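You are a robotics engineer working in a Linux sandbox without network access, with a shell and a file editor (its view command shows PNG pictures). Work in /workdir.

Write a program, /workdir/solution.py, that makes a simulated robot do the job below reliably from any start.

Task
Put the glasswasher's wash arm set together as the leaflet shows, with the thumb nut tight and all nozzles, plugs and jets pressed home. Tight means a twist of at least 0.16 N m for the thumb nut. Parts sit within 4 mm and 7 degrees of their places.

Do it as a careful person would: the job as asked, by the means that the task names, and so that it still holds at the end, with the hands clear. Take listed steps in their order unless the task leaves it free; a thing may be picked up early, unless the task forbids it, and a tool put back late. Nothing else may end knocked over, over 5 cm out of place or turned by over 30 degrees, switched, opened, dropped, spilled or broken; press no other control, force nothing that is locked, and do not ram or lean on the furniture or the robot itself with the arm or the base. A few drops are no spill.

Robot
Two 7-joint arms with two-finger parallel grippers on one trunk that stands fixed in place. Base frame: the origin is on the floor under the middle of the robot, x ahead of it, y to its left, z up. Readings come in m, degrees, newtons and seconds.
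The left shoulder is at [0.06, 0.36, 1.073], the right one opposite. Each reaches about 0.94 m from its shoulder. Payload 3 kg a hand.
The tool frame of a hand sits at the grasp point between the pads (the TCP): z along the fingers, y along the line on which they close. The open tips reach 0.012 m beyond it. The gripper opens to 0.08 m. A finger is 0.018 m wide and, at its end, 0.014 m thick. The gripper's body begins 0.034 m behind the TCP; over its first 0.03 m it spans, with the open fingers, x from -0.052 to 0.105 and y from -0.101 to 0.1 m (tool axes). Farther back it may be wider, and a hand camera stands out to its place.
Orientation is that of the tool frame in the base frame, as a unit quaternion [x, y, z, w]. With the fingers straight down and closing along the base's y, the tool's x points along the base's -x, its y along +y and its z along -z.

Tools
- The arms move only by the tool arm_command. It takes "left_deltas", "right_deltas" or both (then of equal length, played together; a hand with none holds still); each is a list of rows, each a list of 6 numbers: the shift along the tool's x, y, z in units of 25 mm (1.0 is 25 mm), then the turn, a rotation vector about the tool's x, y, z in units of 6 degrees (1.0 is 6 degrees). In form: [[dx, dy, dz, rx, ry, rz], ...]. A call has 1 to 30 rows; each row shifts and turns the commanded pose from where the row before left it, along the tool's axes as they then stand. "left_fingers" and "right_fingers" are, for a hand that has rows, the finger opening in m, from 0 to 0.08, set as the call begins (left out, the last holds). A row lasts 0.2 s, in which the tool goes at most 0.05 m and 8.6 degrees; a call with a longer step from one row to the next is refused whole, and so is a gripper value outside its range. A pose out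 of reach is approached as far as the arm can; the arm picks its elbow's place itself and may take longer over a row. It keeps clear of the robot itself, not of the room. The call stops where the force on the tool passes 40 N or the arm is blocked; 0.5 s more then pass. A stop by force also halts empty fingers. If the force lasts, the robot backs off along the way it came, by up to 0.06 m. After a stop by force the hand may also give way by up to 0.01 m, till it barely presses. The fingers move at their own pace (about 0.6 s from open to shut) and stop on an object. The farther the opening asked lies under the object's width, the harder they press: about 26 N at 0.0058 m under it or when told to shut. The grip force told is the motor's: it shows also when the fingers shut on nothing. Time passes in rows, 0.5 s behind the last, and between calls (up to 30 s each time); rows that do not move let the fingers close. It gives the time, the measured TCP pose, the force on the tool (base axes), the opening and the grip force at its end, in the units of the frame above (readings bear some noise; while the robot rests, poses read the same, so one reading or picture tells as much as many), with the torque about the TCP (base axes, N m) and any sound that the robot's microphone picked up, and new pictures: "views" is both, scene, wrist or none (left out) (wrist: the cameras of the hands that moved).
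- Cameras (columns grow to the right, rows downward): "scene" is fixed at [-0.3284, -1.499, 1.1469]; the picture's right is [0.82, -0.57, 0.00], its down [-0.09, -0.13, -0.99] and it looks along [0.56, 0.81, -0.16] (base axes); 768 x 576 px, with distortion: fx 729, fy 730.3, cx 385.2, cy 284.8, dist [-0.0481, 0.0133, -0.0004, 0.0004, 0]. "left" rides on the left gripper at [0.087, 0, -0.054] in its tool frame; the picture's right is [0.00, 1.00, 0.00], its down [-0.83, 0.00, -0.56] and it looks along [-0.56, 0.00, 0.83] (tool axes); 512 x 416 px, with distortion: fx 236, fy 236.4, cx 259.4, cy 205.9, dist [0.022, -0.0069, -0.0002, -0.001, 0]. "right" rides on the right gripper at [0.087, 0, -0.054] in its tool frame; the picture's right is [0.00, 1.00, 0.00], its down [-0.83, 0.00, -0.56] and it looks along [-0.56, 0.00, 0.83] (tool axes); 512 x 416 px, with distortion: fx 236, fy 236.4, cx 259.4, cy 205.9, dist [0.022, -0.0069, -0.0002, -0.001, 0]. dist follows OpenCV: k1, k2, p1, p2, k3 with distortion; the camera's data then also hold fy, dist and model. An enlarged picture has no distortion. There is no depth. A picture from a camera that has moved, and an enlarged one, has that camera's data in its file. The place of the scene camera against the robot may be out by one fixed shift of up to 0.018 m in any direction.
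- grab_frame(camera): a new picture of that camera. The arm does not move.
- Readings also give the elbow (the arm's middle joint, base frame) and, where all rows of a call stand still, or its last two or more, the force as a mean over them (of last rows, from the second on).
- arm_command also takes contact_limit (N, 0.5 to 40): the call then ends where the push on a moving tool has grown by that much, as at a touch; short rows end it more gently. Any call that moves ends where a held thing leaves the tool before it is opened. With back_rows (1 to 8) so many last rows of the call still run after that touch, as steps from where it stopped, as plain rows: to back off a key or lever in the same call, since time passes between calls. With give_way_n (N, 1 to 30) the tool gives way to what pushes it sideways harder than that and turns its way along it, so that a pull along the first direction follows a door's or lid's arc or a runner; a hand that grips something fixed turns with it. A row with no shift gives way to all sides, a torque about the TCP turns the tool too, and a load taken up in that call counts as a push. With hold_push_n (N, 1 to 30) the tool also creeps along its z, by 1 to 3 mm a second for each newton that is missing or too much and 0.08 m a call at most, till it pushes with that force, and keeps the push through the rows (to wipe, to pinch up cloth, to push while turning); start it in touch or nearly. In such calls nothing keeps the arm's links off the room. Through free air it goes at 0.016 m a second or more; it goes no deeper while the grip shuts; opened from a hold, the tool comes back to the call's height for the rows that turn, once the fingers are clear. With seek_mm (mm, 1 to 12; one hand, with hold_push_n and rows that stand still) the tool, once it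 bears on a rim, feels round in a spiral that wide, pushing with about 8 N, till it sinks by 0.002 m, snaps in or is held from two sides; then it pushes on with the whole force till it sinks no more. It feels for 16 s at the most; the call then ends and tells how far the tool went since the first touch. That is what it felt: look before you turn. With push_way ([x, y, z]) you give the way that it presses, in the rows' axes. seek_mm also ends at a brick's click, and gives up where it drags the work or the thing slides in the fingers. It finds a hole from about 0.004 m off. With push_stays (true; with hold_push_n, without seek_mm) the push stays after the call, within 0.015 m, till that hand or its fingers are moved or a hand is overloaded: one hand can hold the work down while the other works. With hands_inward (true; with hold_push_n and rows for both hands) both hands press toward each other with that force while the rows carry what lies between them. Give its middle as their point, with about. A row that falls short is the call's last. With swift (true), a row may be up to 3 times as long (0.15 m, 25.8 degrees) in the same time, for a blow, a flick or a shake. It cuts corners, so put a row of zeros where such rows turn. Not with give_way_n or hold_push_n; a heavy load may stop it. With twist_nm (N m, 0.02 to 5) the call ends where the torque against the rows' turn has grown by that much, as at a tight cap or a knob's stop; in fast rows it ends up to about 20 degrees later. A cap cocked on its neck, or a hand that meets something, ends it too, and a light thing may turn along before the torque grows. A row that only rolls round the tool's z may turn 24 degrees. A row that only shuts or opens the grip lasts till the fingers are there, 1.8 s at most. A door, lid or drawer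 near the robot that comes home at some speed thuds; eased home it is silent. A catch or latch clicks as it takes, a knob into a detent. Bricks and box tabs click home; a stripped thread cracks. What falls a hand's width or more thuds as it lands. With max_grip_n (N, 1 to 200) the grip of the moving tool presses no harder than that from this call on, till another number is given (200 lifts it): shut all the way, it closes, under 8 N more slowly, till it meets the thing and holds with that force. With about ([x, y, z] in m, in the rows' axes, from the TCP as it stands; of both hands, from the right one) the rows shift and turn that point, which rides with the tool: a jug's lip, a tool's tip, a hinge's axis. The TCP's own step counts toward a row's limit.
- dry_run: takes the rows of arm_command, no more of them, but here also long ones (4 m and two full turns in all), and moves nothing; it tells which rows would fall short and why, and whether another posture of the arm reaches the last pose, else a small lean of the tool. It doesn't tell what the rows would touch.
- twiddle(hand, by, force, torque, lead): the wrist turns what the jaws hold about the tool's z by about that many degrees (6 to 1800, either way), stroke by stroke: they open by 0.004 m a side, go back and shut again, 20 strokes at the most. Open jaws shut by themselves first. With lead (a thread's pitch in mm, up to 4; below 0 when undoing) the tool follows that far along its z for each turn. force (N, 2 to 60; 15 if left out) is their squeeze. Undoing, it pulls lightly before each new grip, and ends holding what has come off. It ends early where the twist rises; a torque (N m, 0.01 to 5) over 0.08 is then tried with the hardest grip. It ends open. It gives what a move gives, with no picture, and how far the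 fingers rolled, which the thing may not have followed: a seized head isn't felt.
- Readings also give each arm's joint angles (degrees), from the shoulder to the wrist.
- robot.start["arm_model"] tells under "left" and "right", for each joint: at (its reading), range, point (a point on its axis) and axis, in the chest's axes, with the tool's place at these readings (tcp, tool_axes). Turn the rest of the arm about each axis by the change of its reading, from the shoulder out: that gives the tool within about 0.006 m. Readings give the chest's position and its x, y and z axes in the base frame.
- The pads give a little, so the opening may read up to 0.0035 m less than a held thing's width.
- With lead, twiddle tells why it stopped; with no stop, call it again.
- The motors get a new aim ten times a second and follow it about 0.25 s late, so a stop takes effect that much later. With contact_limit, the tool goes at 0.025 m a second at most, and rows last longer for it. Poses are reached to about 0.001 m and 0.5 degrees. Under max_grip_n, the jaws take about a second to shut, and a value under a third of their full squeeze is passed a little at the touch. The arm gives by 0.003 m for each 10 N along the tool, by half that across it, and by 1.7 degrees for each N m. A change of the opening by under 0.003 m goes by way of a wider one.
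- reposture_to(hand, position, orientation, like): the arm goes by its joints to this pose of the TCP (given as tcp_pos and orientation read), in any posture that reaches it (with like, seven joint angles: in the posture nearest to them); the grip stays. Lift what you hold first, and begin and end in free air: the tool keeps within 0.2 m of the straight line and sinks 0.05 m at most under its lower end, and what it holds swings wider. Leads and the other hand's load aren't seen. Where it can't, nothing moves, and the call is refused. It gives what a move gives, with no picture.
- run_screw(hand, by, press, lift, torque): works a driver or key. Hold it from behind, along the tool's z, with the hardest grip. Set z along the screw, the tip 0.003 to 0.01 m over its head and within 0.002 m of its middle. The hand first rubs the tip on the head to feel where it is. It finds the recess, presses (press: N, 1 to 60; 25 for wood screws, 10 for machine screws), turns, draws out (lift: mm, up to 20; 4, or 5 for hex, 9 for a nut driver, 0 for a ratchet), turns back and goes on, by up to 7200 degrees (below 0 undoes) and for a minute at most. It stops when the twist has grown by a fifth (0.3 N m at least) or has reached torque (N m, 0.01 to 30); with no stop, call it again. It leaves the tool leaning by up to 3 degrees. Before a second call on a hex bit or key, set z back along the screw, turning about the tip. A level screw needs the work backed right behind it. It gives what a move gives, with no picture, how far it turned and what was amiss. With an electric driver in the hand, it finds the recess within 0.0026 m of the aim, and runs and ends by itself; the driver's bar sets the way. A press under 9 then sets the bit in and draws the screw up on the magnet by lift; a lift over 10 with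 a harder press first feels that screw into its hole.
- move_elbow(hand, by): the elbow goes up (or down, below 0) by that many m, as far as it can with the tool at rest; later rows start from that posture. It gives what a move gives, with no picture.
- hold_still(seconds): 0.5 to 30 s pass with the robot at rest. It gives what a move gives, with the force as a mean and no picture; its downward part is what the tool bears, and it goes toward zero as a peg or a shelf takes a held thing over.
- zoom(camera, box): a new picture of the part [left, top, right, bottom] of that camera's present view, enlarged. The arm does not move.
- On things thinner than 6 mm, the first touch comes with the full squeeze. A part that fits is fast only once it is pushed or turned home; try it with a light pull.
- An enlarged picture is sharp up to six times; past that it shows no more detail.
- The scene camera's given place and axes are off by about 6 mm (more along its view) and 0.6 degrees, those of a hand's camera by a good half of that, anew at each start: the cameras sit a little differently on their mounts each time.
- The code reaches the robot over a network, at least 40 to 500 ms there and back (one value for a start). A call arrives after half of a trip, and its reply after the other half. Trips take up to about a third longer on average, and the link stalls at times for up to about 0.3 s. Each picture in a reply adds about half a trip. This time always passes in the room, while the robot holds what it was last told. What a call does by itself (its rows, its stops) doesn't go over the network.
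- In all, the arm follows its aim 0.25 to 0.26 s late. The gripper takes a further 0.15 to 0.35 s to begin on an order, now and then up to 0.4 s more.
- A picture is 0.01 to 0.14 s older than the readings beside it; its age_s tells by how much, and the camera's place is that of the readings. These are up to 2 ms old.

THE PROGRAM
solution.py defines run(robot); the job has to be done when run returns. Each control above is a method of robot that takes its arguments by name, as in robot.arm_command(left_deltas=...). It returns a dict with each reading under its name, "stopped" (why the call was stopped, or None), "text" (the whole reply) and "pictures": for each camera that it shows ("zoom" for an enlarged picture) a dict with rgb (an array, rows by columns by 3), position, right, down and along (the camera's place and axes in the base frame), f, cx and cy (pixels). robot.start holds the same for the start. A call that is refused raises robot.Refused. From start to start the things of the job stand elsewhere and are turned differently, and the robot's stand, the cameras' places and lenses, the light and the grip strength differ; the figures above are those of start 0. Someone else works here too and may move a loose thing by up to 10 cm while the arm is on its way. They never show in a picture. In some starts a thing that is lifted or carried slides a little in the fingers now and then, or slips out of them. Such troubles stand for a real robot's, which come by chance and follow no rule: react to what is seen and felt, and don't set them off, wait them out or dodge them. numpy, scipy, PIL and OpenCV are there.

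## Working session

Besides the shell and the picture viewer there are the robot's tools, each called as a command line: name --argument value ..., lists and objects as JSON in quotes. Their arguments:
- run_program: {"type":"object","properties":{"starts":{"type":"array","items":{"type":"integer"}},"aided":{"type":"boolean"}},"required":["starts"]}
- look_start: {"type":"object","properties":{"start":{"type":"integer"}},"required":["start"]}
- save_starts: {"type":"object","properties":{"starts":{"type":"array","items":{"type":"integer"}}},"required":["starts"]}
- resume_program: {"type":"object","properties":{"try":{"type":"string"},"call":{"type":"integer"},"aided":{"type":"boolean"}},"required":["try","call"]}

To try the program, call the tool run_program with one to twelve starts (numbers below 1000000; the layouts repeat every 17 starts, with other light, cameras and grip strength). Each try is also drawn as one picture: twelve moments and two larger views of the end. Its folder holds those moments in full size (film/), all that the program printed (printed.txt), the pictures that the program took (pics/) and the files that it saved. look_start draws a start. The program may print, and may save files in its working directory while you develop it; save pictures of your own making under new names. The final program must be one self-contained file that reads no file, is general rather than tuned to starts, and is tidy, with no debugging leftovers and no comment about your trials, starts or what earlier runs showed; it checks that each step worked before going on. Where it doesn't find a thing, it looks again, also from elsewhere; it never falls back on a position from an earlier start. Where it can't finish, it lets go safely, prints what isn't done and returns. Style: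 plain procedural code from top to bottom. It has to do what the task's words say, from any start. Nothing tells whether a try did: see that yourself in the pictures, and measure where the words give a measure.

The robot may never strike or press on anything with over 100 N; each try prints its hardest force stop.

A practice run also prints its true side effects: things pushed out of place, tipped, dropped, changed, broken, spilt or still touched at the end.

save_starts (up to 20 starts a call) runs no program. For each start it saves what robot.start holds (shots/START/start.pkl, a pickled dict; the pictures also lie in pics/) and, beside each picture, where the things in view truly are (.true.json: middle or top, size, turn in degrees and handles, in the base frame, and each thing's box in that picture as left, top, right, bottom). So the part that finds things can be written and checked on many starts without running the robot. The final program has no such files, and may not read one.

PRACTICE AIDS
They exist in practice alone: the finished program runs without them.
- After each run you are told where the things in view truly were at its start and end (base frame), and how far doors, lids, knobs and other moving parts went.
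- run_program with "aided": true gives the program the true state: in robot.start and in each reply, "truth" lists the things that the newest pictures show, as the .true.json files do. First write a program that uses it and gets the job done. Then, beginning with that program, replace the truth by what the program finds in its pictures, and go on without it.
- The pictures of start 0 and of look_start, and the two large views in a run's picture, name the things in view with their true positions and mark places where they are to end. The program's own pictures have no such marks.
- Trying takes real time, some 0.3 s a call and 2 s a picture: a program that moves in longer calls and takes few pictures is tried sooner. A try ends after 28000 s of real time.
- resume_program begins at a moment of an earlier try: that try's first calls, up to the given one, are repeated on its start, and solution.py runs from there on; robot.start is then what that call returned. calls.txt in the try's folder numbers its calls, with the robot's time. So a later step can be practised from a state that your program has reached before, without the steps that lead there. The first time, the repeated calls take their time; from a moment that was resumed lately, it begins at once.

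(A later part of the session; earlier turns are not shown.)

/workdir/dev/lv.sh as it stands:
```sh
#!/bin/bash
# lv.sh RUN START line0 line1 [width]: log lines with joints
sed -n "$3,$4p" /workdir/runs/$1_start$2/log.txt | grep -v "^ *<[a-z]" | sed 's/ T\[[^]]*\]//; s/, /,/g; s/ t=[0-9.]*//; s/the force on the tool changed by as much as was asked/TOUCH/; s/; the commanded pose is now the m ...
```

run_program --starts '[35,37,38,39,41,42,43,47,50]' --aided true

```text
start 35: the program ran to its end; ended at 1413 s after 727 calls; force stops 0; side effects: none; picture: runs/017_start35/film.png
truly, at the start (base frame, m): spindle hub middle [0.571, 0.126, 0.787], turned -45.0 degrees; intake strainer middle [0.422, 0.349, 0.754], turned 0.0 degrees; bearing ring middle [0.426, 0.206, 0.744], turned 8.0 degrees; bearing ring middle [0.364, 0.24, 0.744], turned 158.0 degrees; wash arm middle [0.555, 0.49, 0.765], turned 0.0 degrees; rinse arm middle [0.555, 0.417, 0.759], turned 0.0 degrees; thumb nut middle [0.575, 0.284, 0.758], turned 28.0 degrees; wash nozzle middle [0.564, -0.301, 0.756], turned -144.0 degrees; wash nozzle middle [0.582, -0.226, 0.756], turned 17.0 degrees; wash nozzle middle [0.504, -0.234, 0.756], turned 38.0 degrees; wash nozzle middle [0.589, -0.017, 0.752], turned 22.0 degrees; wash nozzle middle [0.513, -0.169, 0.756], turned 83.0 degrees; wash nozzle middle [0.664, -0.312, 0.756], turned 61.0 degrees; flushing plug middle [0.774, -0.165, 0.751], turned -158.0 degrees; flushing plug middle [0.615, -0.318, 0.755], turned 56.0 degrees; rinse jet middle [0.366, 0.187, 0.751], turned -138.0 degrees
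truly, at the end (base frame, m): spindle hub middle [0.571, 0.126, 0.787], turned -45.0 degrees; intake strainer middle [0.572, 0.126, 0.762], turned -45.0 degrees; bearing ring middle [0.571, 0.126, 0.778], turned 8.0 degrees; bearing ring middle [0.571, 0.126, 0.816], turned 87.0 degrees; wash arm middle [0.571, 0.126, 0.795], turned -40.0 degrees; rinse arm middle [0.571, 0.126, 0.805], turned -132.0 degrees; thumb nut middle [0.571, 0.126, 0.835], turned 155.0 degrees; wash nozzle middle [0.647, 0.063, 0.801], turned -50.0 degrees; wash nozzle middle [0.624, 0.082, 0.801], turned 98.0 degrees; wash nozzle middle [0.518, 0.17, 0.8], turned 104.0 degrees; wash nozzle middle [0.602, 0.1, 0.8], turned 87.0 degrees; wash nozzle middle [0.541, 0.151, 0.801], turned 118.0 degrees; wash nozzle middle [0.496, 0.188, 0.801], turned 141.0 degrees; flushing plug middle [0.471, 0.209, 0.801], turned -154.0 degrees; flushing plug middle [0.671, 0.042, 0.8], turned 151.0 degrees; rinse jet middle [0.61, 0.169, 0.815], turned 138.0 degrees
Trouble: the jet did not go into its hole.
The wash arm set is together.

start 37: the program ran to its end; ended at 602 s after 275 calls; force stops 1, the hardest at 40 N; side effects: arms tray a is still touched; picture: runs/017_start37/film.png
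truly, at the start (base frame, m): spindle hub middle [0.593, 0.063, 0.787], turned 15.0 degrees; intake strainer middle [0.705, 0.285, 0.754], turned -90.0 degrees; bearing ring middle [0.582, 0.322, 0.748], turned 147.0 degrees; bearing ring middle [0.457, 0.098, 0.744], turned 93.0 degrees; wash arm middle [0.517, 0.376, 0.767], turned -123.0 degrees; rinse arm middle [0.536, 0.2, 0.752], turned -4.0 degrees; thumb nut middle [0.444, -0.077, 0.754], turned -117.0 degrees; wash nozzle middle [0.75, -0.431, 0.752], turned -122.0 degrees; wash nozzle middle [0.678, -0.296, 0.756], turned -138.0 degrees; wash nozzle middle [0.459, -0.362, 0.756], turned -66.0 degrees; wash nozzle middle [0.539, -0.229, 0.756], turned 145.0 degrees; wash nozzle middle [0.616, -0.143, 0.756], turned 50.0 degrees; wash nozzle middle [0.512, -0.142, 0.756], turned 41.0 degrees; flushing plug middle [0.471, -0.235, 0.755], turned 135.0 degrees; flushing plug middle [0.466, -0.173, 0.755], turned 73.0 degrees; rinse jet middle [0.417, -0.411, 0.751], turned -2.0 degrees
truly, at the end (base frame, m): spindle hub middle [0.593, 0.063, 0.787], turned 15.0 degrees; intake strainer middle [0.593, 0.062, 0.762], turned -36.0 degrees; bearing ring middle [0.585, 0.383, 0.748], turned 143.0 degrees; bearing ring middle [0.593, 0.063, 0.778], turned 94.0 degrees; wash arm middle [0.593, 0.062, 0.795], turned -48.0 degrees; rinse arm middle [0.629, 0.263, 0.747], turned 174.0 degrees; thumb nut middle [0.444, -0.077, 0.754], turned -117.0 degrees; wash nozzle middle [0.75, -0.431, 0.752], turned -122.0 degrees; wash nozzle middle [0.678, -0.296, 0.756], turned -138.0 degrees; wash nozzle middle [0.459, -0.362, 0.756], turned -66.0 degrees; wash nozzle middle [0.539, -0.229, 0.756], turned 145.0 degrees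; wash nozzle middle [0.616, -0.143, 0.756], turned 50.0 degrees; wash nozzle middle [0.512, -0.142, 0.756], turned 41.0 degrees; flushing plug middle [0.471, -0.235, 0.755], turned 135.0 degrees; flushing plug middle [0.466, -0.173, 0.755], turned 73.0 degrees; rinse jet middle [0.417, -0.411, 0.751], turned -2.0 degrees
Trouble: the rinse arm is not where it was.
Trouble: the fingers met something on their way down.
Trouble: the fingers met something on their way down.
Trouble: the fingers met something on their way down.
dev cap reached

start 38: the program ran to its end; ended at 1378 s after 689 calls; force stops 0; side effects: none; picture: runs/017_start38/film.png
truly, at the start (base frame, m): spindle hub middle [0.608, -0.043, 0.787], turned -101.0 degrees; intake strainer middle [0.467, -0.003, 0.75], turned 88.0 degrees; bearing ring middle [0.671, -0.18, 0.744], turned -23.0 degrees; bearing ring middle [0.401, -0.019, 0.744], turned 68.0 degrees; wash arm middle [0.648, 0.328, 0.767], turned 174.0 degrees; rinse arm middle [0.519, 0.247, 0.756], turned -177.0 degrees; thumb nut middle [0.5, 0.111, 0.758], turned 78.0 degrees; wash nozzle middle [0.416, -0.192, 0.752], turned -124.0 degrees; wash nozzle middle [0.372, -0.53, 0.752], turned -69.0 degrees; wash nozzle middle [0.832, -0.336, 0.752], turned -4.0 degrees; wash nozzle middle [0.429, -0.152, 0.752], turned 49.0 degrees; wash nozzle middle [0.533, -0.431, 0.756], turned -43.0 degrees; wash nozzle middle [0.574, -0.584, 0.752], turned 92.0 degrees; flushing plug middle [0.612, -0.258, 0.751], turned 97.0 degrees; flushing plug middle [0.584, -0.51, 0.755], turned -115.0 degrees; rinse jet middle [0.379, -0.067, 0.751], turned 32.0 degrees
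truly, at the end (base frame, m): spindle hub middle [0.608, -0.043, 0.787], turned -101.0 degrees; intake strainer middle [0.608, -0.042, 0.762], turned 51.0 degrees; bearing ring middle [0.608, -0.043, 0.778], turned 37.0 degrees; bearing ring middle [0.607, -0.043, 0.816], turned -57.0 degrees; wash arm middle [0.607, -0.043, 0.795], turned 53.0 degrees; rinse arm middle [0.607, -0.043, 0.805], turned -35.0 degrees; thumb nut middle [0.608, -0.043, 0.835], turned 140.0 degrees; wash nozzle middle [0.583, -0.075, 0.801], turned -145.0 degrees; wash nozzle middle [0.566, -0.098, 0.801], turned -30.0 degrees; wash nozzle middle [0.667, 0.035, 0.801], turned 170.0 degrees; wash nozzle middle [0.632, -0.011, 0.801], turned -3.0 degrees; wash nozzle middle [0.649, 0.012, 0.801], turned -66.0 degrees; wash nozzle middle [0.548, -0.121, 0.8], turned 131.0 degrees; flushing plug middle [0.529, -0.147, 0.8], turned 44.0 degrees; flushing plug middle [0.686, 0.06, 0.8], turned -109.0 degrees; rinse jet middle [0.654, -0.076, 0.815], turned -66.0 degrees
Trouble: the nozzle cannot be gripped where it is.
Trouble: the nozzle cannot be gripped where it is.
Trouble: the nozzle cannot be gripped where it is.
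Trouble: the nozzle cannot be gripped where it is.
The wash arm set is together.

start 39: the program ran to its end; ended at 1858 s after 856 calls; force stops 0; side effects: none; picture: runs/017_start39/film.png
truly, at the start (base frame, m): spindle hub middle [0.555, -0.066, 0.787], turned -6.0 degrees; intake strainer middle [0.637, 0.089, 0.75], turned -69.0 degrees; bearing ring middle [0.431, 0.248, 0.748], turned 12.0 degrees; bearing ring middle [0.5, 0.242, 0.748], turned 159.0 degrees; wash arm middle [0.6, 0.427, 0.763], turned -159.0 degrees; rinse arm middle [0.685, 0.24, 0.76], turned -12.0 degrees; thumb nut middle [0.4, -0.013, 0.754], turned -41.0 degrees; wash nozzle middle [0.363, -0.529, 0.752], turned 32.0 degrees; wash nozzle middle [0.607, -0.2, 0.752], turned -99.0 degrees; wash nozzle middle [0.454, -0.311, 0.756], turned 60.0 degrees; wash nozzle middle [0.482, -0.514, 0.752], turned -2.0 degrees; wash nozzle middle [0.682, -0.012, 0.752], turned -146.0 degrees; wash nozzle middle [0.389, -0.19, 0.747], turned -174.0 degrees; flushing plug middle [0.492, -0.398, 0.755], turned -155.0 degrees; flushing plug middle [0.349, -0.215, 0.751], turned -155.0 degrees; rinse jet middle [0.7, -0.18, 0.751], turned 104.0 degrees
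truly, at the end (base frame, m): spindle hub middle [0.484, -0.105, 0.787], turned -6.0 degrees; intake strainer middle [0.484, -0.105, 0.762], turned -85.0 degrees; bearing ring middle [0.484, -0.104, 0.816], turned 170.0 degrees; bearing ring middle [0.484, -0.104, 0.778], turned 126.0 degrees; wash arm middle [0.484, -0.104, 0.795], turned 50.0 degrees; rinse arm middle [0.484, -0.104, 0.805], turned 141.0 degrees; thumb nut middle [0.484, -0.105, 0.835], turned -137.0 degrees; wash nozzle middle [0.421, -0.18, 0.801], turned 51.0 degrees; wash nozzle middle [0.509, -0.074, 0.801], turned -63.0 degrees; wash nozzle middle [0.458, -0.135, 0.801], turned -103.0 degrees; wash nozzle middle [0.44, -0.157, 0.8], turned -115.0 degrees; wash nozzle middle [0.547, -0.029, 0.801], turned -55.0 degrees; flushing plug middle [0.401, -0.204, 0.8], turned -180.0 degrees; flushing plug middle [0.567, -0.005, 0.8], turned 178.0 degrees; rinse jet middle [0.572, -0.175, 0.818], turned 35.0 degrees; rinse jet middle [0.529, -0.141, 0.815], turned 1.0 degrees
Trouble: the hub is not where it was.
Trouble: the nozzle is not where it was.
Trouble: the nozzle is not where it was.
Trouble: a jet is not pressed home.
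Trouble: a jet is not pressed home.
Trouble: a jet is not pressed home.
The wash arm set is together.

start 41: the program ran to its end; ended at 1750 s after 809 calls; force stops 0; side effects: none; picture: runs/017_start41/film.png
truly, at the start (base frame, m): spindle hub middle [0.458, 0.098, 0.787], turned -92.0 degrees; intake strainer middle [0.57, 0.372, 0.754], turned 69.0 degrees; bearing ring middle [0.319, 0.036, 0.744], turned 138.0 degrees; bearing ring middle [0.398, 0.232, 0.744], turned -173.0 degrees; wash arm middle [0.506, 0.575, 0.764], turned 43.0 degrees; rinse arm middle [0.425, 0.327, 0.758], turned -76.0 degrees; thumb nut middle [0.321, 0.253, 0.754], turned -85.0 degrees; wash nozzle middle [0.428, -0.174, 0.756], turned -78.0 degrees; wash nozzle middle [0.263, -0.098, 0.752], turned 177.0 degrees; wash nozzle middle [0.338, -0.164, 0.756], turned -166.0 degrees; wash nozzle middle [0.331, -0.013, 0.752], turned 124.0 degrees; wash nozzle middle [0.532, -0.111, 0.756], turned 163.0 degrees; wash nozzle middle [0.262, -0.242, 0.752], turned -76.0 degrees; flushing plug middle [0.329, -0.084, 0.755], turned 123.0 degrees; flushing plug middle [0.327, -0.307, 0.755], turned 62.0 degrees; rinse jet middle [0.373, -0.028, 0.751], turned -30.0 degrees
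truly, at the end (base frame, m): spindle hub middle [0.457, 0.101, 0.787], turned -92.0 degrees; intake strainer middle [0.458, 0.101, 0.762], turned -66.0 degrees; bearing ring middle [0.458, 0.101, 0.816], turned 31.0 degrees; bearing ring middle [0.458, 0.101, 0.778], turned -114.0 degrees; wash arm middle [0.457, 0.101, 0.795], turned -61.0 degrees; rinse arm middle [0.457, 0.102, 0.805], turned -151.0 degrees; thumb nut middle [0.457, 0.101, 0.835], turned -141.0 degrees; wash nozzle middle [0.505, 0.015, 0.802], turned 27.0 degrees; wash nozzle middle [0.438, 0.136, 0.801], turned -95.0 degrees; wash nozzle middle [0.424, 0.161, 0.801], turned -119.0 degrees; wash nozzle middle [0.477, 0.066, 0.8], turned -178.0 degrees; wash nozzle middle [0.41, 0.187, 0.8], turned -137.0 degrees; wash nozzle middle [0.491, 0.041, 0.801], turned -3.0 degrees; flushing plug middle [0.52, -0.012, 0.8], turned 168.0 degrees; flushing plug middle [0.394, 0.215, 0.8], turned 167.0 degrees; rinse jet middle [0.552, 0.154, 0.814], turned -60.0 degrees
Trouble: the fingers did not get hold of the nozzle.
Trouble: the nozzle did not go into its hole.
Trouble: the rinse arm is not where it was.
The wash arm set is together.

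start 42: the program ran to its end; ended at 1687 s after 865 calls; force stops 0; side effects: none; picture: runs/017_start42/film.png
truly, at the start (base frame, m): spindle hub middle [0.641, 0.053, 0.787], turned -89.0 degrees; intake strainer middle [0.716, 0.191, 0.75], turned 147.0 degrees; bearing ring middle [0.517, -0.025, 0.744], turned 40.0 degrees; bearing ring middle [0.692, 0.333, 0.748], turned 54.0 degrees; wash arm middle [0.629, 0.511, 0.763], turned -170.0 degrees; rinse arm middle [0.627, 0.279, 0.758], turned 90.0 degrees; thumb nut middle [0.489, 0.174, 0.754], turned 177.0 degrees; wash nozzle middle [0.51, -0.078, 0.752], turned 83.0 degrees; wash nozzle middle [0.503, -0.422, 0.747], turned -179.0 degrees; wash nozzle middle [0.744, -0.061, 0.752], turned 65.0 degrees; wash nozzle middle [0.456, -0.221, 0.752], turned -63.0 degrees; wash nozzle middle [0.689, -0.291, 0.756], turned 148.0 degrees; wash nozzle middle [0.516, -0.295, 0.756], turned -80.0 degrees; flushing plug middle [0.527, -0.133, 0.755], turned 33.0 degrees; flushing plug middle [0.784, -0.226, 0.755], turned -147.0 degrees; rinse jet middle [0.733, -0.094, 0.746], turned -178.0 degrees
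truly, at the end (base frame, m): spindle hub middle [0.624, 0.078, 0.787], turned -85.0 degrees; intake strainer middle [0.624, 0.077, 0.762], turned -31.0 degrees; bearing ring middle [0.624, 0.078, 0.778], turned 29.0 degrees; bearing ring middle [0.624, 0.078, 0.816], turned -131.0 degrees; wash arm middle [0.624, 0.078, 0.795], turned 26.0 degrees; rinse arm middle [0.624, 0.078, 0.805], turned 117.0 degrees; thumb nut middle [0.624, 0.078, 0.835], turned -98.0 degrees; wash nozzle middle [0.66, 0.095, 0.801], turned 3.0 degrees; wash nozzle middle [0.588, 0.06, 0.801], turned 74.0 degrees; wash nozzle middle [0.562, 0.048, 0.8], turned -98.0 degrees; wash nozzle middle [0.686, 0.108, 0.8], turned 99.0 degrees; wash nozzle middle [0.536, 0.035, 0.801], turned -115.0 degrees; flushing plug middle [0.507, 0.021, 0.799], turned -15.0 degrees; flushing plug middle [0.74, 0.135, 0.8], turned 179.0 degrees; rinse jet middle [0.672, -0.018, 0.815], turned -173.0 degrees; rinse jet middle [0.576, 0.174, 0.815], turned -79.0 degrees
Trouble: the strainer caught on the spindle.
Trouble: the ring is not where it was.
Trouble: the wash arm caught on the spindle.
Trouble: the wash arm is not where it was.
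Trouble: the wash arm is not where it was.
Trouble: the plug is not where it was.
Trouble: the right hand was stopped on its way (stopped in row 4 (right hand): the held thing left the tool; the commanded pose is now the measured one).
The wash arm set is together.

start 43: the program ran to its end; ended at 1129 s after 579 calls; force stops 0; side effects: none; picture: runs/017_start43/film.png
truly, at the start (base frame, m): spindle hub middle [0.66, 0.05, 0.787], turned -90.0 degrees; intake strainer middle [0.631, 0.179, 0.75], turned -105.0 degrees; bearing ring middle [0.485, 0.119, 0.744], turned 99.0 degrees; bearing ring middle [0.541, 0.082, 0.744], turned -114.0 degrees; wash arm middle [0.698, 0.512, 0.765], turned -138.0 degrees; rinse arm middle [0.642, 0.318, 0.755], turned 21.0 degrees; thumb nut middle [0.725, 0.195, 0.754], turned 5.0 degrees; wash nozzle middle [0.764, -0.048, 0.752], turned -67.0 degrees; wash nozzle middle [0.559, -0.367, 0.756], turned -61.0 degrees; wash nozzle middle [0.502, -0.174, 0.756], turned 5.0 degrees; wash nozzle middle [0.483, -0.037, 0.752], turned -55.0 degrees; wash nozzle middle [0.772, -0.147, 0.756], turned -172.0 degrees; wash nozzle middle [0.535, -0.293, 0.756], turned 110.0 degrees; flushing plug middle [0.78, -0.286, 0.755], turned 0.0 degrees; flushing plug middle [0.666, -0.063, 0.751], turned -134.0 degrees; rinse jet middle [0.678, -0.428, 0.751], turned 72.0 degrees
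truly, at the end (base frame, m): spindle hub middle [0.66, 0.051, 0.787], turned -90.0 degrees; intake strainer middle [0.66, 0.051, 0.762], turned 89.0 degrees; bearing ring middle [0.66, 0.05, 0.816], turned -99.0 degrees; bearing ring middle [0.66, 0.051, 0.778], turned -119.0 degrees; wash arm middle [0.66, 0.05, 0.795], turned -47.0 degrees; rinse arm middle [0.659, 0.05, 0.805], turned 42.0 degrees; thumb nut middle [0.66, 0.051, 0.835], turned 146.0 degrees; wash nozzle middle [0.687, 0.021, 0.801], turned 142.0 degrees; wash nozzle middle [0.727, -0.021, 0.801], turned -34.0 degrees; wash nozzle middle [0.707, 0.0, 0.8], turned -133.0 degrees; wash nozzle middle [0.632, 0.08, 0.801], turned -161.0 degrees; wash nozzle middle [0.612, 0.101, 0.8], turned 99.0 degrees; wash nozzle middle [0.593, 0.122, 0.8], turned 5.0 degrees; flushing plug middle [0.571, 0.145, 0.8], turned -121.0 degrees; flushing plug middle [0.748, -0.044, 0.8], turned -21.0 degrees; rinse jet middle [0.74, 0.122, 0.814], turned -120.0 degrees
The wash arm set is together.

start 47: the program ran to its end; ended at 1365 s after 714 calls; force stops 0; side effects: none; picture: runs/017_start47/film.png
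truly, at the start (base frame, m): spindle hub middle [0.606, 0.101, 0.787], turned 173.0 degrees; intake strainer middle [0.453, 0.103, 0.75], turned 90.0 degrees; bearing ring middle [0.428, 0.029, 0.744], turned -52.0 degrees; bearing ring middle [0.554, 0.247, 0.748], turned 70.0 degrees; wash arm middle [0.603, 0.507, 0.764], turned 13.0 degrees; rinse arm middle [0.363, 0.284, 0.751], turned 90.0 degrees; thumb nut middle [0.575, 0.315, 0.758], turned -94.0 degrees; wash nozzle middle [0.616, -0.449, 0.752], turned -47.0 degrees; wash nozzle middle [0.534, -0.049, 0.752], turned 92.0 degrees; wash nozzle middle [0.519, -0.012, 0.752], turned -157.0 degrees; wash nozzle middle [0.412, -0.07, 0.752], turned 37.0 degrees; wash nozzle middle [0.555, -0.207, 0.756], turned -141.0 degrees; wash nozzle middle [0.78, -0.229, 0.747], turned 116.0 degrees; flushing plug middle [0.401, -0.313, 0.755], turned -145.0 degrees; flushing plug middle [0.676, -0.457, 0.751], turned -115.0 degrees; rinse jet middle [0.566, -0.313, 0.755], turned 130.0 degrees
truly, at the end (base frame, m): spindle hub middle [0.606, 0.101, 0.787], turned 173.0 degrees; intake strainer middle [0.606, 0.101, 0.762], turned 90.0 degrees; bearing ring middle [0.605, 0.1, 0.816], turned -111.0 degrees; bearing ring middle [0.605, 0.1, 0.778], turned 75.0 degrees; wash arm middle [0.605, 0.1, 0.795], turned -40.0 degrees; rinse arm middle [0.605, 0.1, 0.805], turned -132.0 degrees; thumb nut middle [0.606, 0.101, 0.835], turned -26.0 degrees; wash nozzle middle [0.68, 0.037, 0.8], turned 61.0 degrees; wash nozzle middle [0.575, 0.126, 0.801], turned -168.0 degrees; wash nozzle middle [0.636, 0.075, 0.8], turned -136.0 degrees; wash nozzle middle [0.552, 0.145, 0.801], turned 83.0 degrees; wash nozzle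 middle [0.658, 0.056, 0.801], turned -61.0 degrees; wash nozzle middle [0.53, 0.164, 0.801], turned -127.0 degrees; flushing plug middle [0.705, 0.017, 0.8], turned -50.0 degrees; flushing plug middle [0.506, 0.184, 0.8], turned -6.0 degrees; rinse jet middle [0.533, 0.02, 0.815], turned 176.0 degrees
The wash arm set is together.

start 50: the program ran to its end; ended at 1113 s after 573 calls; force stops 0; side effects: none; picture: runs/017_start50/film.png
truly, at the start (base frame, m): spindle hub middle [0.643, -0.001, 0.787], turned -95.0 degrees; intake strainer middle [0.768, 0.296, 0.754], turned -23.0 degrees; bearing ring middle [0.661, 0.127, 0.744], turned 110.0 degrees; bearing ring middle [0.49, 0.095, 0.744], turned 172.0 degrees; wash arm middle [0.675, 0.428, 0.767], turned -8.0 degrees; rinse arm middle [0.585, 0.237, 0.757], turned -11.0 degrees; thumb nut middle [0.507, 0.15, 0.754], turned -176.0 degrees; wash nozzle middle [0.504, -0.075, 0.752], turned -112.0 degrees; wash nozzle middle [0.773, -0.062, 0.752], turned 97.0 degrees; wash nozzle middle [0.736, -0.247, 0.756], turned -132.0 degrees; wash nozzle middle [0.617, -0.123, 0.752], turned -108.0 degrees; wash nozzle middle [0.748, -0.372, 0.756], turned -11.0 degrees; wash nozzle middle [0.476, -0.455, 0.752], turned 144.0 degrees; flushing plug middle [0.473, 0.05, 0.751], turned 179.0 degrees; flushing plug middle [0.524, -0.026, 0.751], turned 0.0 degrees; rinse jet middle [0.804, -0.383, 0.755], turned 47.0 degrees
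truly, at the end (base frame, m): spindle hub middle [0.643, -0.001, 0.787], turned -95.0 degrees; intake strainer middle [0.643, -0.001, 0.762], turned -8.0 degrees; bearing ring middle [0.643, -0.001, 0.778], turned 95.0 degrees; bearing ring middle [0.643, -0.001, 0.816], turned 134.0 degrees; wash arm middle [0.643, -0.002, 0.795], turned -81.0 degrees; rinse arm middle [0.643, -0.002, 0.805], turned 11.0 degrees; thumb nut middle [0.643, -0.001, 0.835], turned -79.0 degrees; wash nozzle middle [0.632, 0.067, 0.8], turned 180.0 degrees; wash nozzle middle [0.637, 0.038, 0.801], turned -15.0 degrees; wash nozzle middle [0.653, -0.07, 0.8], turned -93.0 degrees; wash nozzle middle [0.649, -0.041, 0.801], turned -117.0 degrees; wash nozzle middle [0.657, -0.098, 0.8], turned 43.0 degrees; wash nozzle middle [0.628, 0.096, 0.802], turned -78.0 degrees; flushing plug middle [0.662, -0.13, 0.8], turned -158.0 degrees; flushing plug middle [0.623, 0.127, 0.8], turned -50.0 degrees; rinse jet middle [0.537, -0.022, 0.815], turned 44.0 degrees
Trouble: the nozzle is not where it was.
Trouble: the jet is not where it was.
The wash arm set is together.
```

```bash
cd /workdir; grep -n "TROUBLE" runs/017_start*/log.txt | sed 's/runs.017_//; s/.log.txt//; s/ \+/ /g' | cut -c1-130; tail -qn1 runs/017_start*/log.txt | cut -c1-70; grep -n "> add_part" runs/017_start37/log.txt
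```

```text
start35:1140: !! TROUBLE insert the jet did not go into its hole
start37:236: !! TROUBLE inspect_side the rinse arm is not where it was
start37:282: !! TROUBLE take the fingers met something on their way down
start37:328: !! TROUBLE take the fingers met something on their way down
start37:374: !! TROUBLE take the fingers met something on their way down
start37:420: !! TROUBLE take the fingers met something on their way down
start38:448: !! TROUBLE drag the nozzle cannot be gripped where it is
start38:487: !! TROUBLE drag the nozzle cannot be gripped where it is
start38:775: !! TROUBLE drag the nozzle cannot be gripped where it is
start38:814: !! TROUBLE drag the nozzle cannot be gripped where it is
start39:75: !! TROUBLE measure_hub the hub is not where it was
start39:706: !! TROUBLE examine the nozzle is not where it was
start39:777: !! TROUBLE examine the nozzle is not where it was
start39:1092: !! TROUBLE press_home a jet is not pressed home
start39:1149: !! TROUBLE press_home a jet is not pressed home
start39:1203: !! TROUBLE press_home a jet is not pressed home
start41:385: !! TROUBLE take the fingers did not get hold of the nozzle
start41:819: !! TROUBLE insert the nozzle did not go into its hole
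start41:1215: !! TROUBLE peg_height the rinse arm is not where it was
start42:91: !! TROUBLE work_past the strainer caught on the spindle
start42:182: !! TROUBLE examine the ring is not where it was
start42:292: !! TROUBLE work_past the wash arm caught on the spindle
start42:809: !! TROUBLE insert the wash arm is not where it was
start42:933: !! TROUBLE peg_height the wash arm is not where it was
start42:1111: !! TROUBLE peg_height the plug is not where it was
start42:1116: !! TROUBLE survey the right hand was stopped on its way (stopped in row 4 (right hand): the held thing left the tool
start50:553: !! TROUBLE examine the nozzle is not where it was
start50:812: !! TROUBLE peg_height the jet is not where it was
calls 727 views 181 cpu 145.1862 wall 3351.9913 rss 301 {'hold_still':
calls 275 views 67 cpu 111.372 wall 1023.2487 rss 302 {'hold_still': [
calls 689 views 171 cpu 256.2598 wall 2953.2838 rss 299 {'hold_still':
calls 856 views 204 cpu 245.0862 wall 3647.1096 rss 305 {'hold_still':
calls 809 views 197 cpu 192.5103 wall 3732.8834 rss 301 {'hold_still':
calls 865 views 198 cpu 219.8507 wall 3513.5665 rss 302 {'hold_still':
calls 579 views 143 cpu 143.6091 wall 2540.689 rss 302 {'hold_still': 
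calls 714 views 181 cpu 142.5231 wall 3400.1443 rss 299 {'hold_still':
calls 573 views 143 cpu 129.0364 wall 2467.3141 rss 305 {'hold_still':
47:> add_part strainer 1
88:> add_part ring 1
124:> add_part wash arm 1
160:> add_part rinse arm 1
266:> add_part rinse arm 1
312:> add_part rinse arm 1
358:> add_part rinse arm 1
404:> add_part rinse arm 1
```

```bash
cd /workdir && dev/lv.sh 017 37 160 283 200 | grep -v "^<\|^fit fit_arm" | cut -c1-190
```

```text
> add_part rinse arm 1
> spin_arms -25
#110  n=5 fingers=0.041 | l p[513.8,142.2,849.0] F[0.8,0.3,1.1] w40.9 q[12,16,13,137,-8,28,-14] 
fit follow_arm wash arm v[32] s=0.97 d[-0.1,1.3,0.3] r[-0.2,0.0,-0.5] err[0.2,-0.7,0.6]
#112  n=2 | l p[515.3,142.8,828.6] F[-0.1,1.0,0.3] w40.9 q[13,19,12,136,-9,26,-13] 
#113  n=2 | l p[515.0,142.3,822.8] F[0.0,0.2,0.2] w40.9 q[13,20,12,136,-9,25,-14] 
#114  n=5 cl=5 | l p[515.4,141.1,800.2] F[0.0,0.3,-1.0] w40.9 q[14,23,10,135,-11,22,-12] 
#115  n=1 fingers=0.035 | l p[515.5,141.1,800.0] F[0.0,-0.1,1.0] w35.1 q[14,23,10,135,-11,23,-12] 
#116  n=9 | l p[556.8,167.3,800.1] F[0.0,-1.2,-0.9] w35.1 q[5,27,15,129,-15,26,-39] 
#117  n=2 fingers=0.0441 | l p[556.8,167.3,800.1] F[0.2,-0.9,0.1] w44.0 q[5,27,15,129,-15,26,-39] 
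#118  n=7 | l p[556.5,166.8,859.7] F[-0.4,0.3,-1.3] w44.0 q[3,18,18,131,-10,33,-42] 
fit follow_arm wash arm v[33] s=0.96 d[0.3,0.7,0.2] r[-0.2,0.1,0.5] err[0.7,-0.2,0.5]
> take left <rinse arm [537.0,205.2,747.8]> P[476.7,202.5,762.8]z[0.019,0.258,-0.966]y175.7
#120  n=10 fingers=0.0346 | l p[477.2,201.9,818.3] F[0.4,0.4,-0.6] w34.9 q[25,15,-2,142,-28,31,43] 
> examine <rinse arm [537.0,205.2,747.8]> (v34)
fit examine_arm rinse arm v[34] s=0.96 d[-0.8,-0.7,0.2] r[-2.6,-0.1,0.2] err[-0.1,0.1,1.4]
#122  n=2 | l p[476.1,200.9,793.8] F[-0.6,0.7,-0.2] w34.9 q[25,19,-3,142,-30,27,46] 
#123  n=2 | l p[476.3,200.6,787.6] F[0.1,0.2,1.2] w34.9 q[26,20,-3,142,-30,27,46] 
#124  n=6 cl=5 | l p[475.8,202.4,763.1] F[-0.2,-0.7,0.4] w34.9 q[26,24,-4,140,-32,24,48] 
> examine <rinse arm [536.2,204.5,748.0]> (v34,v35)
fit examine_arm rinse arm v[34,35] s=0.92 d[-0.7,0.3,0.6] r[0.4,0.2,0.1] err[-0.8,0.4,2.0]
#126  n=1 fingers=0.0 | l p[475.6,201.8,763.8] F[0.3,-1.0,1.0] w21.8 q[26,24,-4,140,-32,24,48] 
fit take rinse arm v[36] s=0.54 d[0.2,0.6,0.1] r[-8.1,0.7,0.2] err[-1.5,-0.0,4.7]
#128  n=4 | l p[475.2,203.2,797.7] F[0.0,0.6,-2.3] w21.8 q[25,18,-3,142,-29,28,45] 
> put_down left
#129  n=29 | l p[689.9,275.5,804.2] F[-0.5,-3.6,-0.2] w21.8 q[-12,40,20,106,-20,38,-159] 
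#130  n=5 cl=6 | l p[690.8,277.8,777.8] F[-0.1,-0.1,-0.4] w21.8 q[-11,43,19,105,-22,36,-158] row 5: TOUCH; the commanded pose now lies on the row's line,as far along as the tool got stopped 
#131  n=18 cl=2.5 | l p[689.4,277.1,777.9] F[-0.6,0.1,0.1] w21.8 q[-11,43,19,106,-22,36,-158] row 3: TOUCH; the commanded pose now lies on the row's line,as far along as the tool got stopped
#132  n=2 fingers=0.0308 | l p[689.4,277.3,777.9] F[0.2,-0.5,0.1] w30.9 q[-11,43,19,106,-22,36,-158] 
#133  n=7 | l p[688.8,277.1,837.9] F[0.8,0.3,0.0] w30.9 q[-14,36,22,108,-19,41,-160] 
> take left <rinse arm [629.5,274.8,744.4]> P[659.5,274.9,759.4]z[0.0,-0.0,-1.0]y-179.9
#134  n=24 fingers=0.0306 | l p[659.0,275.2,814.5] F[0.5,-0.3,0.2] w30.9 q[20,33,-12,114,11,34,1] 
> examine <rinse arm [629.5,274.8,744.4]> (v37)
fit examine_arm rinse arm v[37] s=0.39 d[-1.0,-6.1,-1.2] r[2.9,0.1,-1.2] err[-0.4,5.4,3.2]
fit examine_arm rinse arm v[37] s=0.36 d[-1.0,-6.3,0.1] r[5.8,0.1,0.6] err[-0.5,4.9,9.1]
fit examine_arm rinse arm v[37] s=0.42 d[-1.0,-3.9,-0.2] r[-0.8,0.5,-1.6] err[-0.5,8.0,8.5]
> inspect_side <rinse arm [629.5,274.8,744.4]>
#136  n=10 fingers=0.08 | l p[629.4,274.5,841.8] F[0.0,0.5,-0.4] w79.8 q[7,25,2,122,-2,33,-60] 
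#138  n=19 fingers=0.08 | l p[629.1,274.5,841.3] F[0.1,-0.3,0.2] w79.8 q[34,28,-24,121,19,34,66] 
fit fit_side other v[38,39] s=0.29 d[-0.6,-6.4,-2.7] r[-2.6,0.0,-1.3] 
fit fit_side other v[38,39] s=0.14 d[-1.1,0.0,0.0] r[-0.0,0.0,-0.0] 
fit fit_side other v[38,39] s=0.41 d[-5.4,0.1,-0.1] r[-0.0,0.0,-0.0] 
fit fit_side other v[38,39] s=0.29 d[0.1,6.2,-2.6] r[-1.0,0.1,-1.4] 
fit fit_side other v[38,39] s=0.24 d[0.5,-0.1,-0.0] r[0.0,0.0,-0.0] 
fit fit_side other v[38,39] s=0.45 d[4.9,-0.0,-0.0] r[-0.0,0.0,0.0] 
fit fit_side other v[38,39] s=0.24 d[0.8,-4.3,-1.6] r[5.9,0.5,-0.6] 
fit fit_side other v[38,39] s=0.24 d[4.6,-0.0,-0.0] r[-0.0,-0.0,0.0] 
fit fit_side other v[38,39] s=0.24 d[8.2,-0.0,-0.0] r[-0.0,-0.0,-0.0] 
fit fit_side other v[38,39] s=0.36 d[-0.4,-7.2,-3.6] r[-1.2,0.9,-1.8] 
fit fit_side other v[38,39] s=0.24 d[-0.0,0.0,-0.1] r[0.0,0.0,0.0] 
fit fit_side other v[38,39] s=0.33 d[-0.1,5.4,-3.3] r[-1.1,1.0,-1.7] 
fit fit_side other v[38,39] s=0.27 d[0.1,-0.1,-0.0] r[0.0,-0.0,-0.0] 
fit fit_side other v[38,39] s=0.33 d[0.1,3.7,0.4] r[2.5,-0.3,-2.4] 
fit fit_side other v[38,39] s=0.29 d[-1.2,0.0,-0.1] r[0.0,-0.0,0.0] 
fit fit_side other v[38,39] s=0.36 d[1.9,-7.3,-1.5] r[-3.3,-1.1,-2.5] 
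fit fit_side other v[38,39] s=0.32 d[-2.1,0.2,0.1] r[-0.0,0.0,-0.0] 
fit fit_side other v[38,39] s=0.41 d[3.2,3.2,-2.1] r[0.1,2.1,-2.7] 
fit fit_side other v[38,39] s=0.33 d[-1.9,0.3,-0.1] r[-0.0,0.0,0.0] 
fit fit_side other v[38,39] s=0.26 d[-1.6,6.9,0.2] r[0.9,0.1,-1.2] 
fit fit_side other v[38,39] s=0.21 d[-3.4,0.1,-0.0] r[-0.0,0.0,-0.0] 
fit fit_side other v[38,39] s=0.33 d[-0.3,-7.1,-2.8] r[-1.9,0.6,-1.8] 
fit fit_side other v[38,39] s=0.25 d[2.1,0.0,0.1] r[0.0,-0.0,-0.0] 
fit fit_side other v[38,39] s=0.32 d[0.2,5.6,-2.7] r[-3.1,0.5,-1.8] 
fit fit_side other v[38,39] s=0.22 d[1.8,0.1,0.0] r[-0.0,-0.0,-0.0] 
fit fit_side other v[38,39] s=0.25 d[0.2,4.7,-0.2] r[-0.8,0.4,-1.2] 
fit fit_side other v[38,39] s=0.30 d[-7.1,-0.1,-0.1] r[-0.0,0.0,-0.0] 
!! TROUBLE inspect_side the rinse arm is not where it was
> withdraw
#140  n=6 cl=12 | l p[629.4,274.1,891.2] F[-0.2,0.1,0.4] w79.8 q[36,22,-27,122,14,40,69] 
> survey
#141  n=10 | l p[593.6,304.0,1152.7] F[-0.6,0.3,0.1] w79.8 q[29,2,-24,102,2,86,5] 
#142  n=10 | r p[592.8,-305.0,1152.6] F[0.8,-0.5,0.0] w80.1 q[0,2,5,103,1,86,6] 
#147  n=8 | l p[571.6,48.7,1151.4] F[-0.3,0.1,-0.6] w79.8 q[44,13,-16,88,8,88,27] 
#152  n=8 | l p[593.5,304.9,1153.1] F[-0.7,-0.5,0.4] w79.8 q[30,2,-25,102,2,86,5] 
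#157  n=8 | r p[574.7,-49.6,1151.8] F[0.7,-0.6,0.2] w80.1 q[15,14,16,88,1,87,31] 
#162  n=8 | r p[592.4,-305.4,1152.3] F[0.3,-0.3,0.4] w80.1 q[1,2,5,102,1,86,6] 
> add_part rinse arm 1
> measure_hub
#163  n=10 | r p[329.7,-469.0,1070.0] F[-0.1,-0.1,0.3] w80.1 q[-11,-49,-10,160,-8,69,-15] 
#164  n=18 | l p[593.2,60.4,909.5] F[0.1,-0.4,0.4] w79.8 q[34,22,-5,113,3,44,-107] 
#166  n=23 | l p[593.9,60.5,909.8] F[0.1,0.3,0.3] w79.8 q[60,26,-33,113,19,46,52] 
fit measure_hub hub v[44,45] s=0.62 d[-0.6,0.4,0.0] r[-0.0,0.0,0.0] err[0.7,-1.6,0.4]
> take left <rinse arm [628.8,263.1,741.7]> P[658.7,260.4,756.7]z[-0.002,-0.028,-1.0]y174.0
#168  n=7 fingers=0.0306 | l p[658.1,261.0,811.6] F[-0.8,-0.7,0.1] w30.3 q[31,35,-22,114,24,35,-13] 
> examine <rinse arm [628.8,263.1,741.7]> (v46)
fit examine_arm rinse arm v[46] s=1.00 d[-0.6,-0.2,-1.4] r[0.4,-0.3,0.0] err[-0.8,0.0,0.3]
#170  n=2 | l p[657.6,259.9,785.4] F[0.0,0.7,-0.2] w30.3 q[30,38,-20,113,25,33,-14] 
#171  n=2 | l p[657.7,260.1,779.8] F[0.2,-0.5,0.3] w30.3 q[30,39,-20,113,26,32,-14] 
#172  n=6 cl=5 | l p[658.5,259.4,766.9] F[-0.8,-0.1,1.0] w30.3 q[29,41,-19,112,26,31,-14] row 5: the force on the tool passed its limit at 40 N (the readings are from after the stop) 
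#173  n=7 cl=4 | l p[658.3,259.4,766.9] F[0.3,-0.1,0.6] w30.3 q[29,40,-19,112,26,31,-14] row 3: TOUCH; the commanded pose now lies on the row's line,as far along as the tool got 
!! TROUBLE take the fingers met something on their way down
> withdraw
```

```bash
cd /workdir/dev && python3 rec.py 017 37 34,36,37,38,39,46 3 1
```

```text
(no output)
```

View /workdir/pics/s.png

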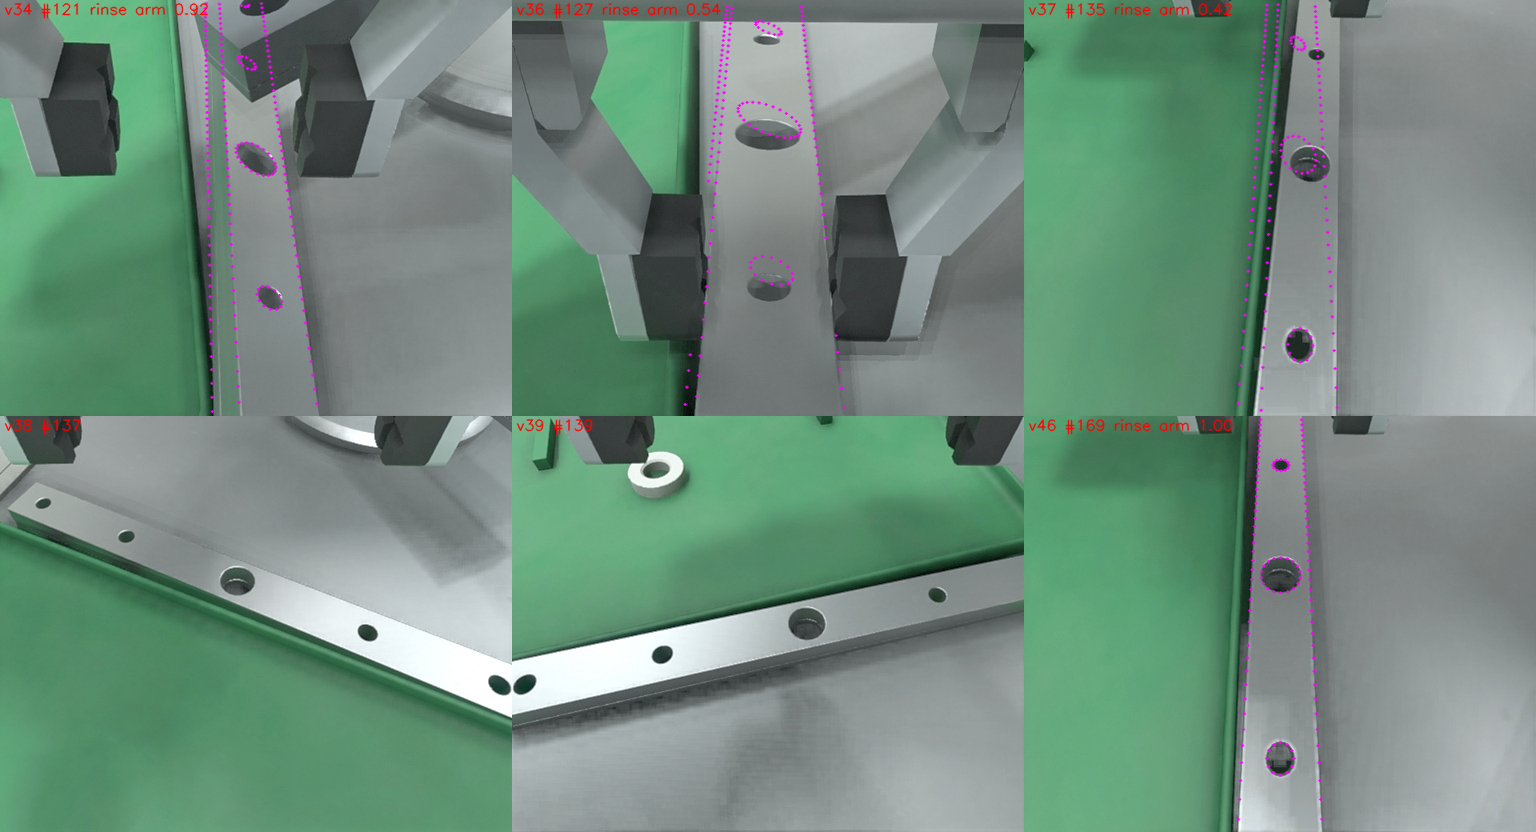

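```bash
cd /workdir && grep -n "add_part\|TROUBLE\|> take\|> drag\|best_spin\|spin_arms" runs/017_start38/log.txt | sed -n '22,75p' | sed 's/ \+/ /g' | cut -c1-170; sed -n '449,487p' runs/017_start38/log.txt | grep "^ *<[a-z]" | cut -c1-100
```

```text
233: < best_spin ((0.0841, right, P[399.9, -18.7, 754.1]z[0.0, -0.0, -1.0]y-90.0), 0) 0.1s
234: > take right <ring [399.9, -18.7, 740.3]> P[399.9, -18.7, 754.1]z[0.0, -0.0, -1.0]y-90.0
247: < best_spin ((0.0844, <hub [607.3, -44.4, 740.3]>, P[607.3, -44.4, 812.3]z[-0.0, 0.0, 1.0]y-75.0), 0) 0.0s
271:> add_part nut 1
272: < best_spin ((0.4683, left, P[499.5, 111.5, 771.3]z[0.0, -0.0, -1.0]y105.0), 0) 0.1s
273: > take left <nut [499.5, 111.5, 744.3]> P[499.5, 111.5, 771.3]z[0.0, -0.0, -1.0]y105.0
286: < best_spin ((0.4688, <hub [607.3, -44.4, 740.3]>, P[607.3, -44.4, 821.3]z[-0.0, 0.0, 1.0]y90.0), 0) 0.0s
318:> add_part nozzle 1
323: < best_spin ((1.5047, right, P[427.7, -151.6, 766.9]z[-0.054, -0.201, -0.978]y-105.0), 0) 1.4s
324: > take right <nozzle [427.5, -152.2, 740.3]> P[427.7, -151.6, 766.9]z[-0.054, -0.201, -0.978]y-105.0
340: < best_spin ((1.2707, <wash arm [607.3, -44.6, 782.3]>, P[596.9, -6.0, 788.3]z[-0.0, -0.0, 1.0]y0.1), 0) 0.2s
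372:> add_part nozzle 2
373: < best_spin ((2.0888, right, P[414.6, -192.2, 766.9]z[0.054, 0.201, -0.978]y-105.0), 0) 1.0s
374: > take right <nozzle [414.8, -191.6, 740.3]> P[414.6, -192.2, 766.9]z[0.054, 0.201, -0.978]y-105.0
390: < best_spin ((0.1602, <wash arm [607.3, -44.6, 782.3]>, P[619.0, -82.9, 788.3]z[-0.0, -0.0, 1.0]y32.1), 0) 0.0s
422:> add_part nozzle 3
423: < best_spin ((11.5165, right, P[829.8, -336.8, 767.9]z[0.105, 0.393, -0.914]y-105.0), 0) 4.2s
424: > take right <nozzle [830.1, -335.6, 740.3]> P[829.8, -336.8, 767.9]z[0.105, 0.393, -0.914]y-105.0
434: < best_spin ((6.7939, right, P[830.6, -338.5, 768.7]z[-0.007, 0.368, -0.93]y-90.2), 0) 4.5s
435: > take right <nozzle [830.4, -338.5, 741.0]> P[830.6, -338.5, 768.7]z[-0.007, 0.368, -0.93]y-90.2
445: < best_spin ((inf, None, None), 0) 4.2s
446: < best_spin ((inf, None, None), 0) 4.0s
447: > drag <nozzle [830.9, -339.2, 740.8]>
448: !! TROUBLE drag the nozzle cannot be gripped where it is
478:> add_part nozzle 3
484: < best_spin ((inf, None, None), 0) 3.6s
485: < best_spin ((inf, None, None), 0) 2.9s
486: > drag <nozzle [830.5, -335.1, 740.3]>
487: !! TROUBLE drag the nozzle cannot be gripped where it is
516:> add_part nozzle 3
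522: < best_spin ((6.7937, right, P[831.2, -336.4, 767.9]z[0.0, 0.407, -0.914]y-90.0), 0) 2.6s
523: > take right <nozzle [831.2, -335.2, 740.3]> P[831.2, -336.4, 767.9]z[0.0, 0.407, -0.914]y-90.0
533: < best_spin ((15.4472, right, P[831.4, -339.3, 768.2]z[-0.101, 0.344, -0.934]y-75.2), 0) 2.7s
534: < best_spin ((14.8938, right, P[831.4, -339.3, 768.2]z[-0.101, 0.344, -0.934]y-75.2), 0) 2.3s
535: > take right <nozzle [831.2, -339.6, 740.5]> P[831.4, -339.3, 768.2]z[-0.101, 0.344, -0.934]y-75.2
545: < best_spin ((0.6971, right, P[532.0, -430.4, 770.9]z[-0.054, -0.201, -0.978]y-105.0), 0) 0.3s
546: > take right <nozzle [531.8, -431.0, 744.3]> P[532.0, -430.4, 770.9]z[-0.054, -0.201, -0.978]y-105.0
562: < best_spin ((0.8259, <wash arm [607.4, -44.9, 782.3]>, P[588.3, 21.5, 788.3]z[0.0, -0.0, 1.0]y31.0), 0) 0.2s
622: < best_spin ((0.0002, P[587.0, 21.1, 828.8]z[0.0, 0.0, -1.0]y105.0, left), 0) 0.0s
638:> add_part nozzle 4
639: < best_spin ((1.0539, right, P[369.6, -530.5, 765.3]z[0.0, 0.0, -1.0]y-165.0), 0) 0.2s
640: > take right <nozzle [369.6, -530.5, 740.3]> P[369.6, -530.5, 765.3]z[0.0, 0.0, -1.0]y-165.0
663: < best_spin ((1.845, <wash arm [607.4, -44.9, 782.3]>, P[627.1, -111.0, 788.3]z[0.0, -0.0, 1.0]y91.6), 0) 0.1s
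699:> add_part nozzle 5
700: < best_spin ((0.5479, right, P[573.0, -584.6, 765.3]z[0.0, 0.0, -1.0]y-165.0), 0) 0.3s
701: > take right <nozzle [573.0, -584.6, 740.3]> P[573.0, -584.6, 765.3]z[0.0, 0.0, -1.0]y-165.0
717: < best_spin ((2.7372, <wash arm [607.4, -44.9, 782.3]>, P[633.7, -139.3, 788.3]z[0.0, -0.0, 1.0]y90.6), 0) 0.2s
771:> add_part nozzle 6
772: < best_spin ((inf, None, None), 0) 0.0s
773: < best_spin ((inf, None, None), 0) 3.1s
774: > drag <nozzle [833.3, -345.0, 747.8]>
775: !! TROUBLE drag the nozzle cannot be gripped where it is
805:> add_part nozzle 6
811: < best_spin ((inf, None, None), 0) 0.0s
    <hub [607.3, -44.6, 740.3]> [-0.0, 0.0, 1.0] 
    <nozzle [618.3, -83.1, 788.3]> [-0.0, -0.0, 1.0] on
    <nozzle [596.2, -6.2, 788.3]> [-0.0, -0.0, 1.0] on
    <nut [607.3, -44.6, 821.3]> [-0.0, 0.0, 1.0] on
    <strainer [607.3, -44.6, 752.3]> [-0.0, 0.0, 1.0] on
    <ring [607.3, -44.6, 774.3]> [-0.0, 0.0, 1.0] on
    <wash arm [607.3, -44.6, 782.3]> [-0.0, -0.0, 1.0] on
    <rinse arm [607.3, -44.6, 798.3]> [-0.0, -0.0, 1.0] on
    <ring [607.3, -44.6, 812.3]> [-0.0, 0.0, 1.0] on
    <nozzle [370.2, -530.3, 740.3]> [0.0, 0.0, 1.0] 
    <nozzle [573.2, -584.2, 740.3]> [0.0, 0.0, 1.0] 
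    <nozzle [830.5, -335.1, 740.3]> [0.0, 0.0, 1.0] 
    <nozzle [532.1, -430.6, 744.3]> [0.0, 0.0, 1.0] 
    <plug [611.1, -257.7, 740.3]> [0.0, 0.0, 1.0] 
    <plug [583.2, -510.1, 744.3]> [0.0, 0.0, 1.0] 
    <jet [643.3, -499.0, 744.3]> [0.0, 0.0, 1.0] 
    <jet [353.9, -357.7, 740.3]> [0.0, 0.0, 1.0] 
    <jet [378.7, -66.6, 740.3]> [0.0, 0.0, 1.0] 
    <jet [397.9, -256.7, 746.4]> [-0.1045, 0.9945, 0.0] 
```

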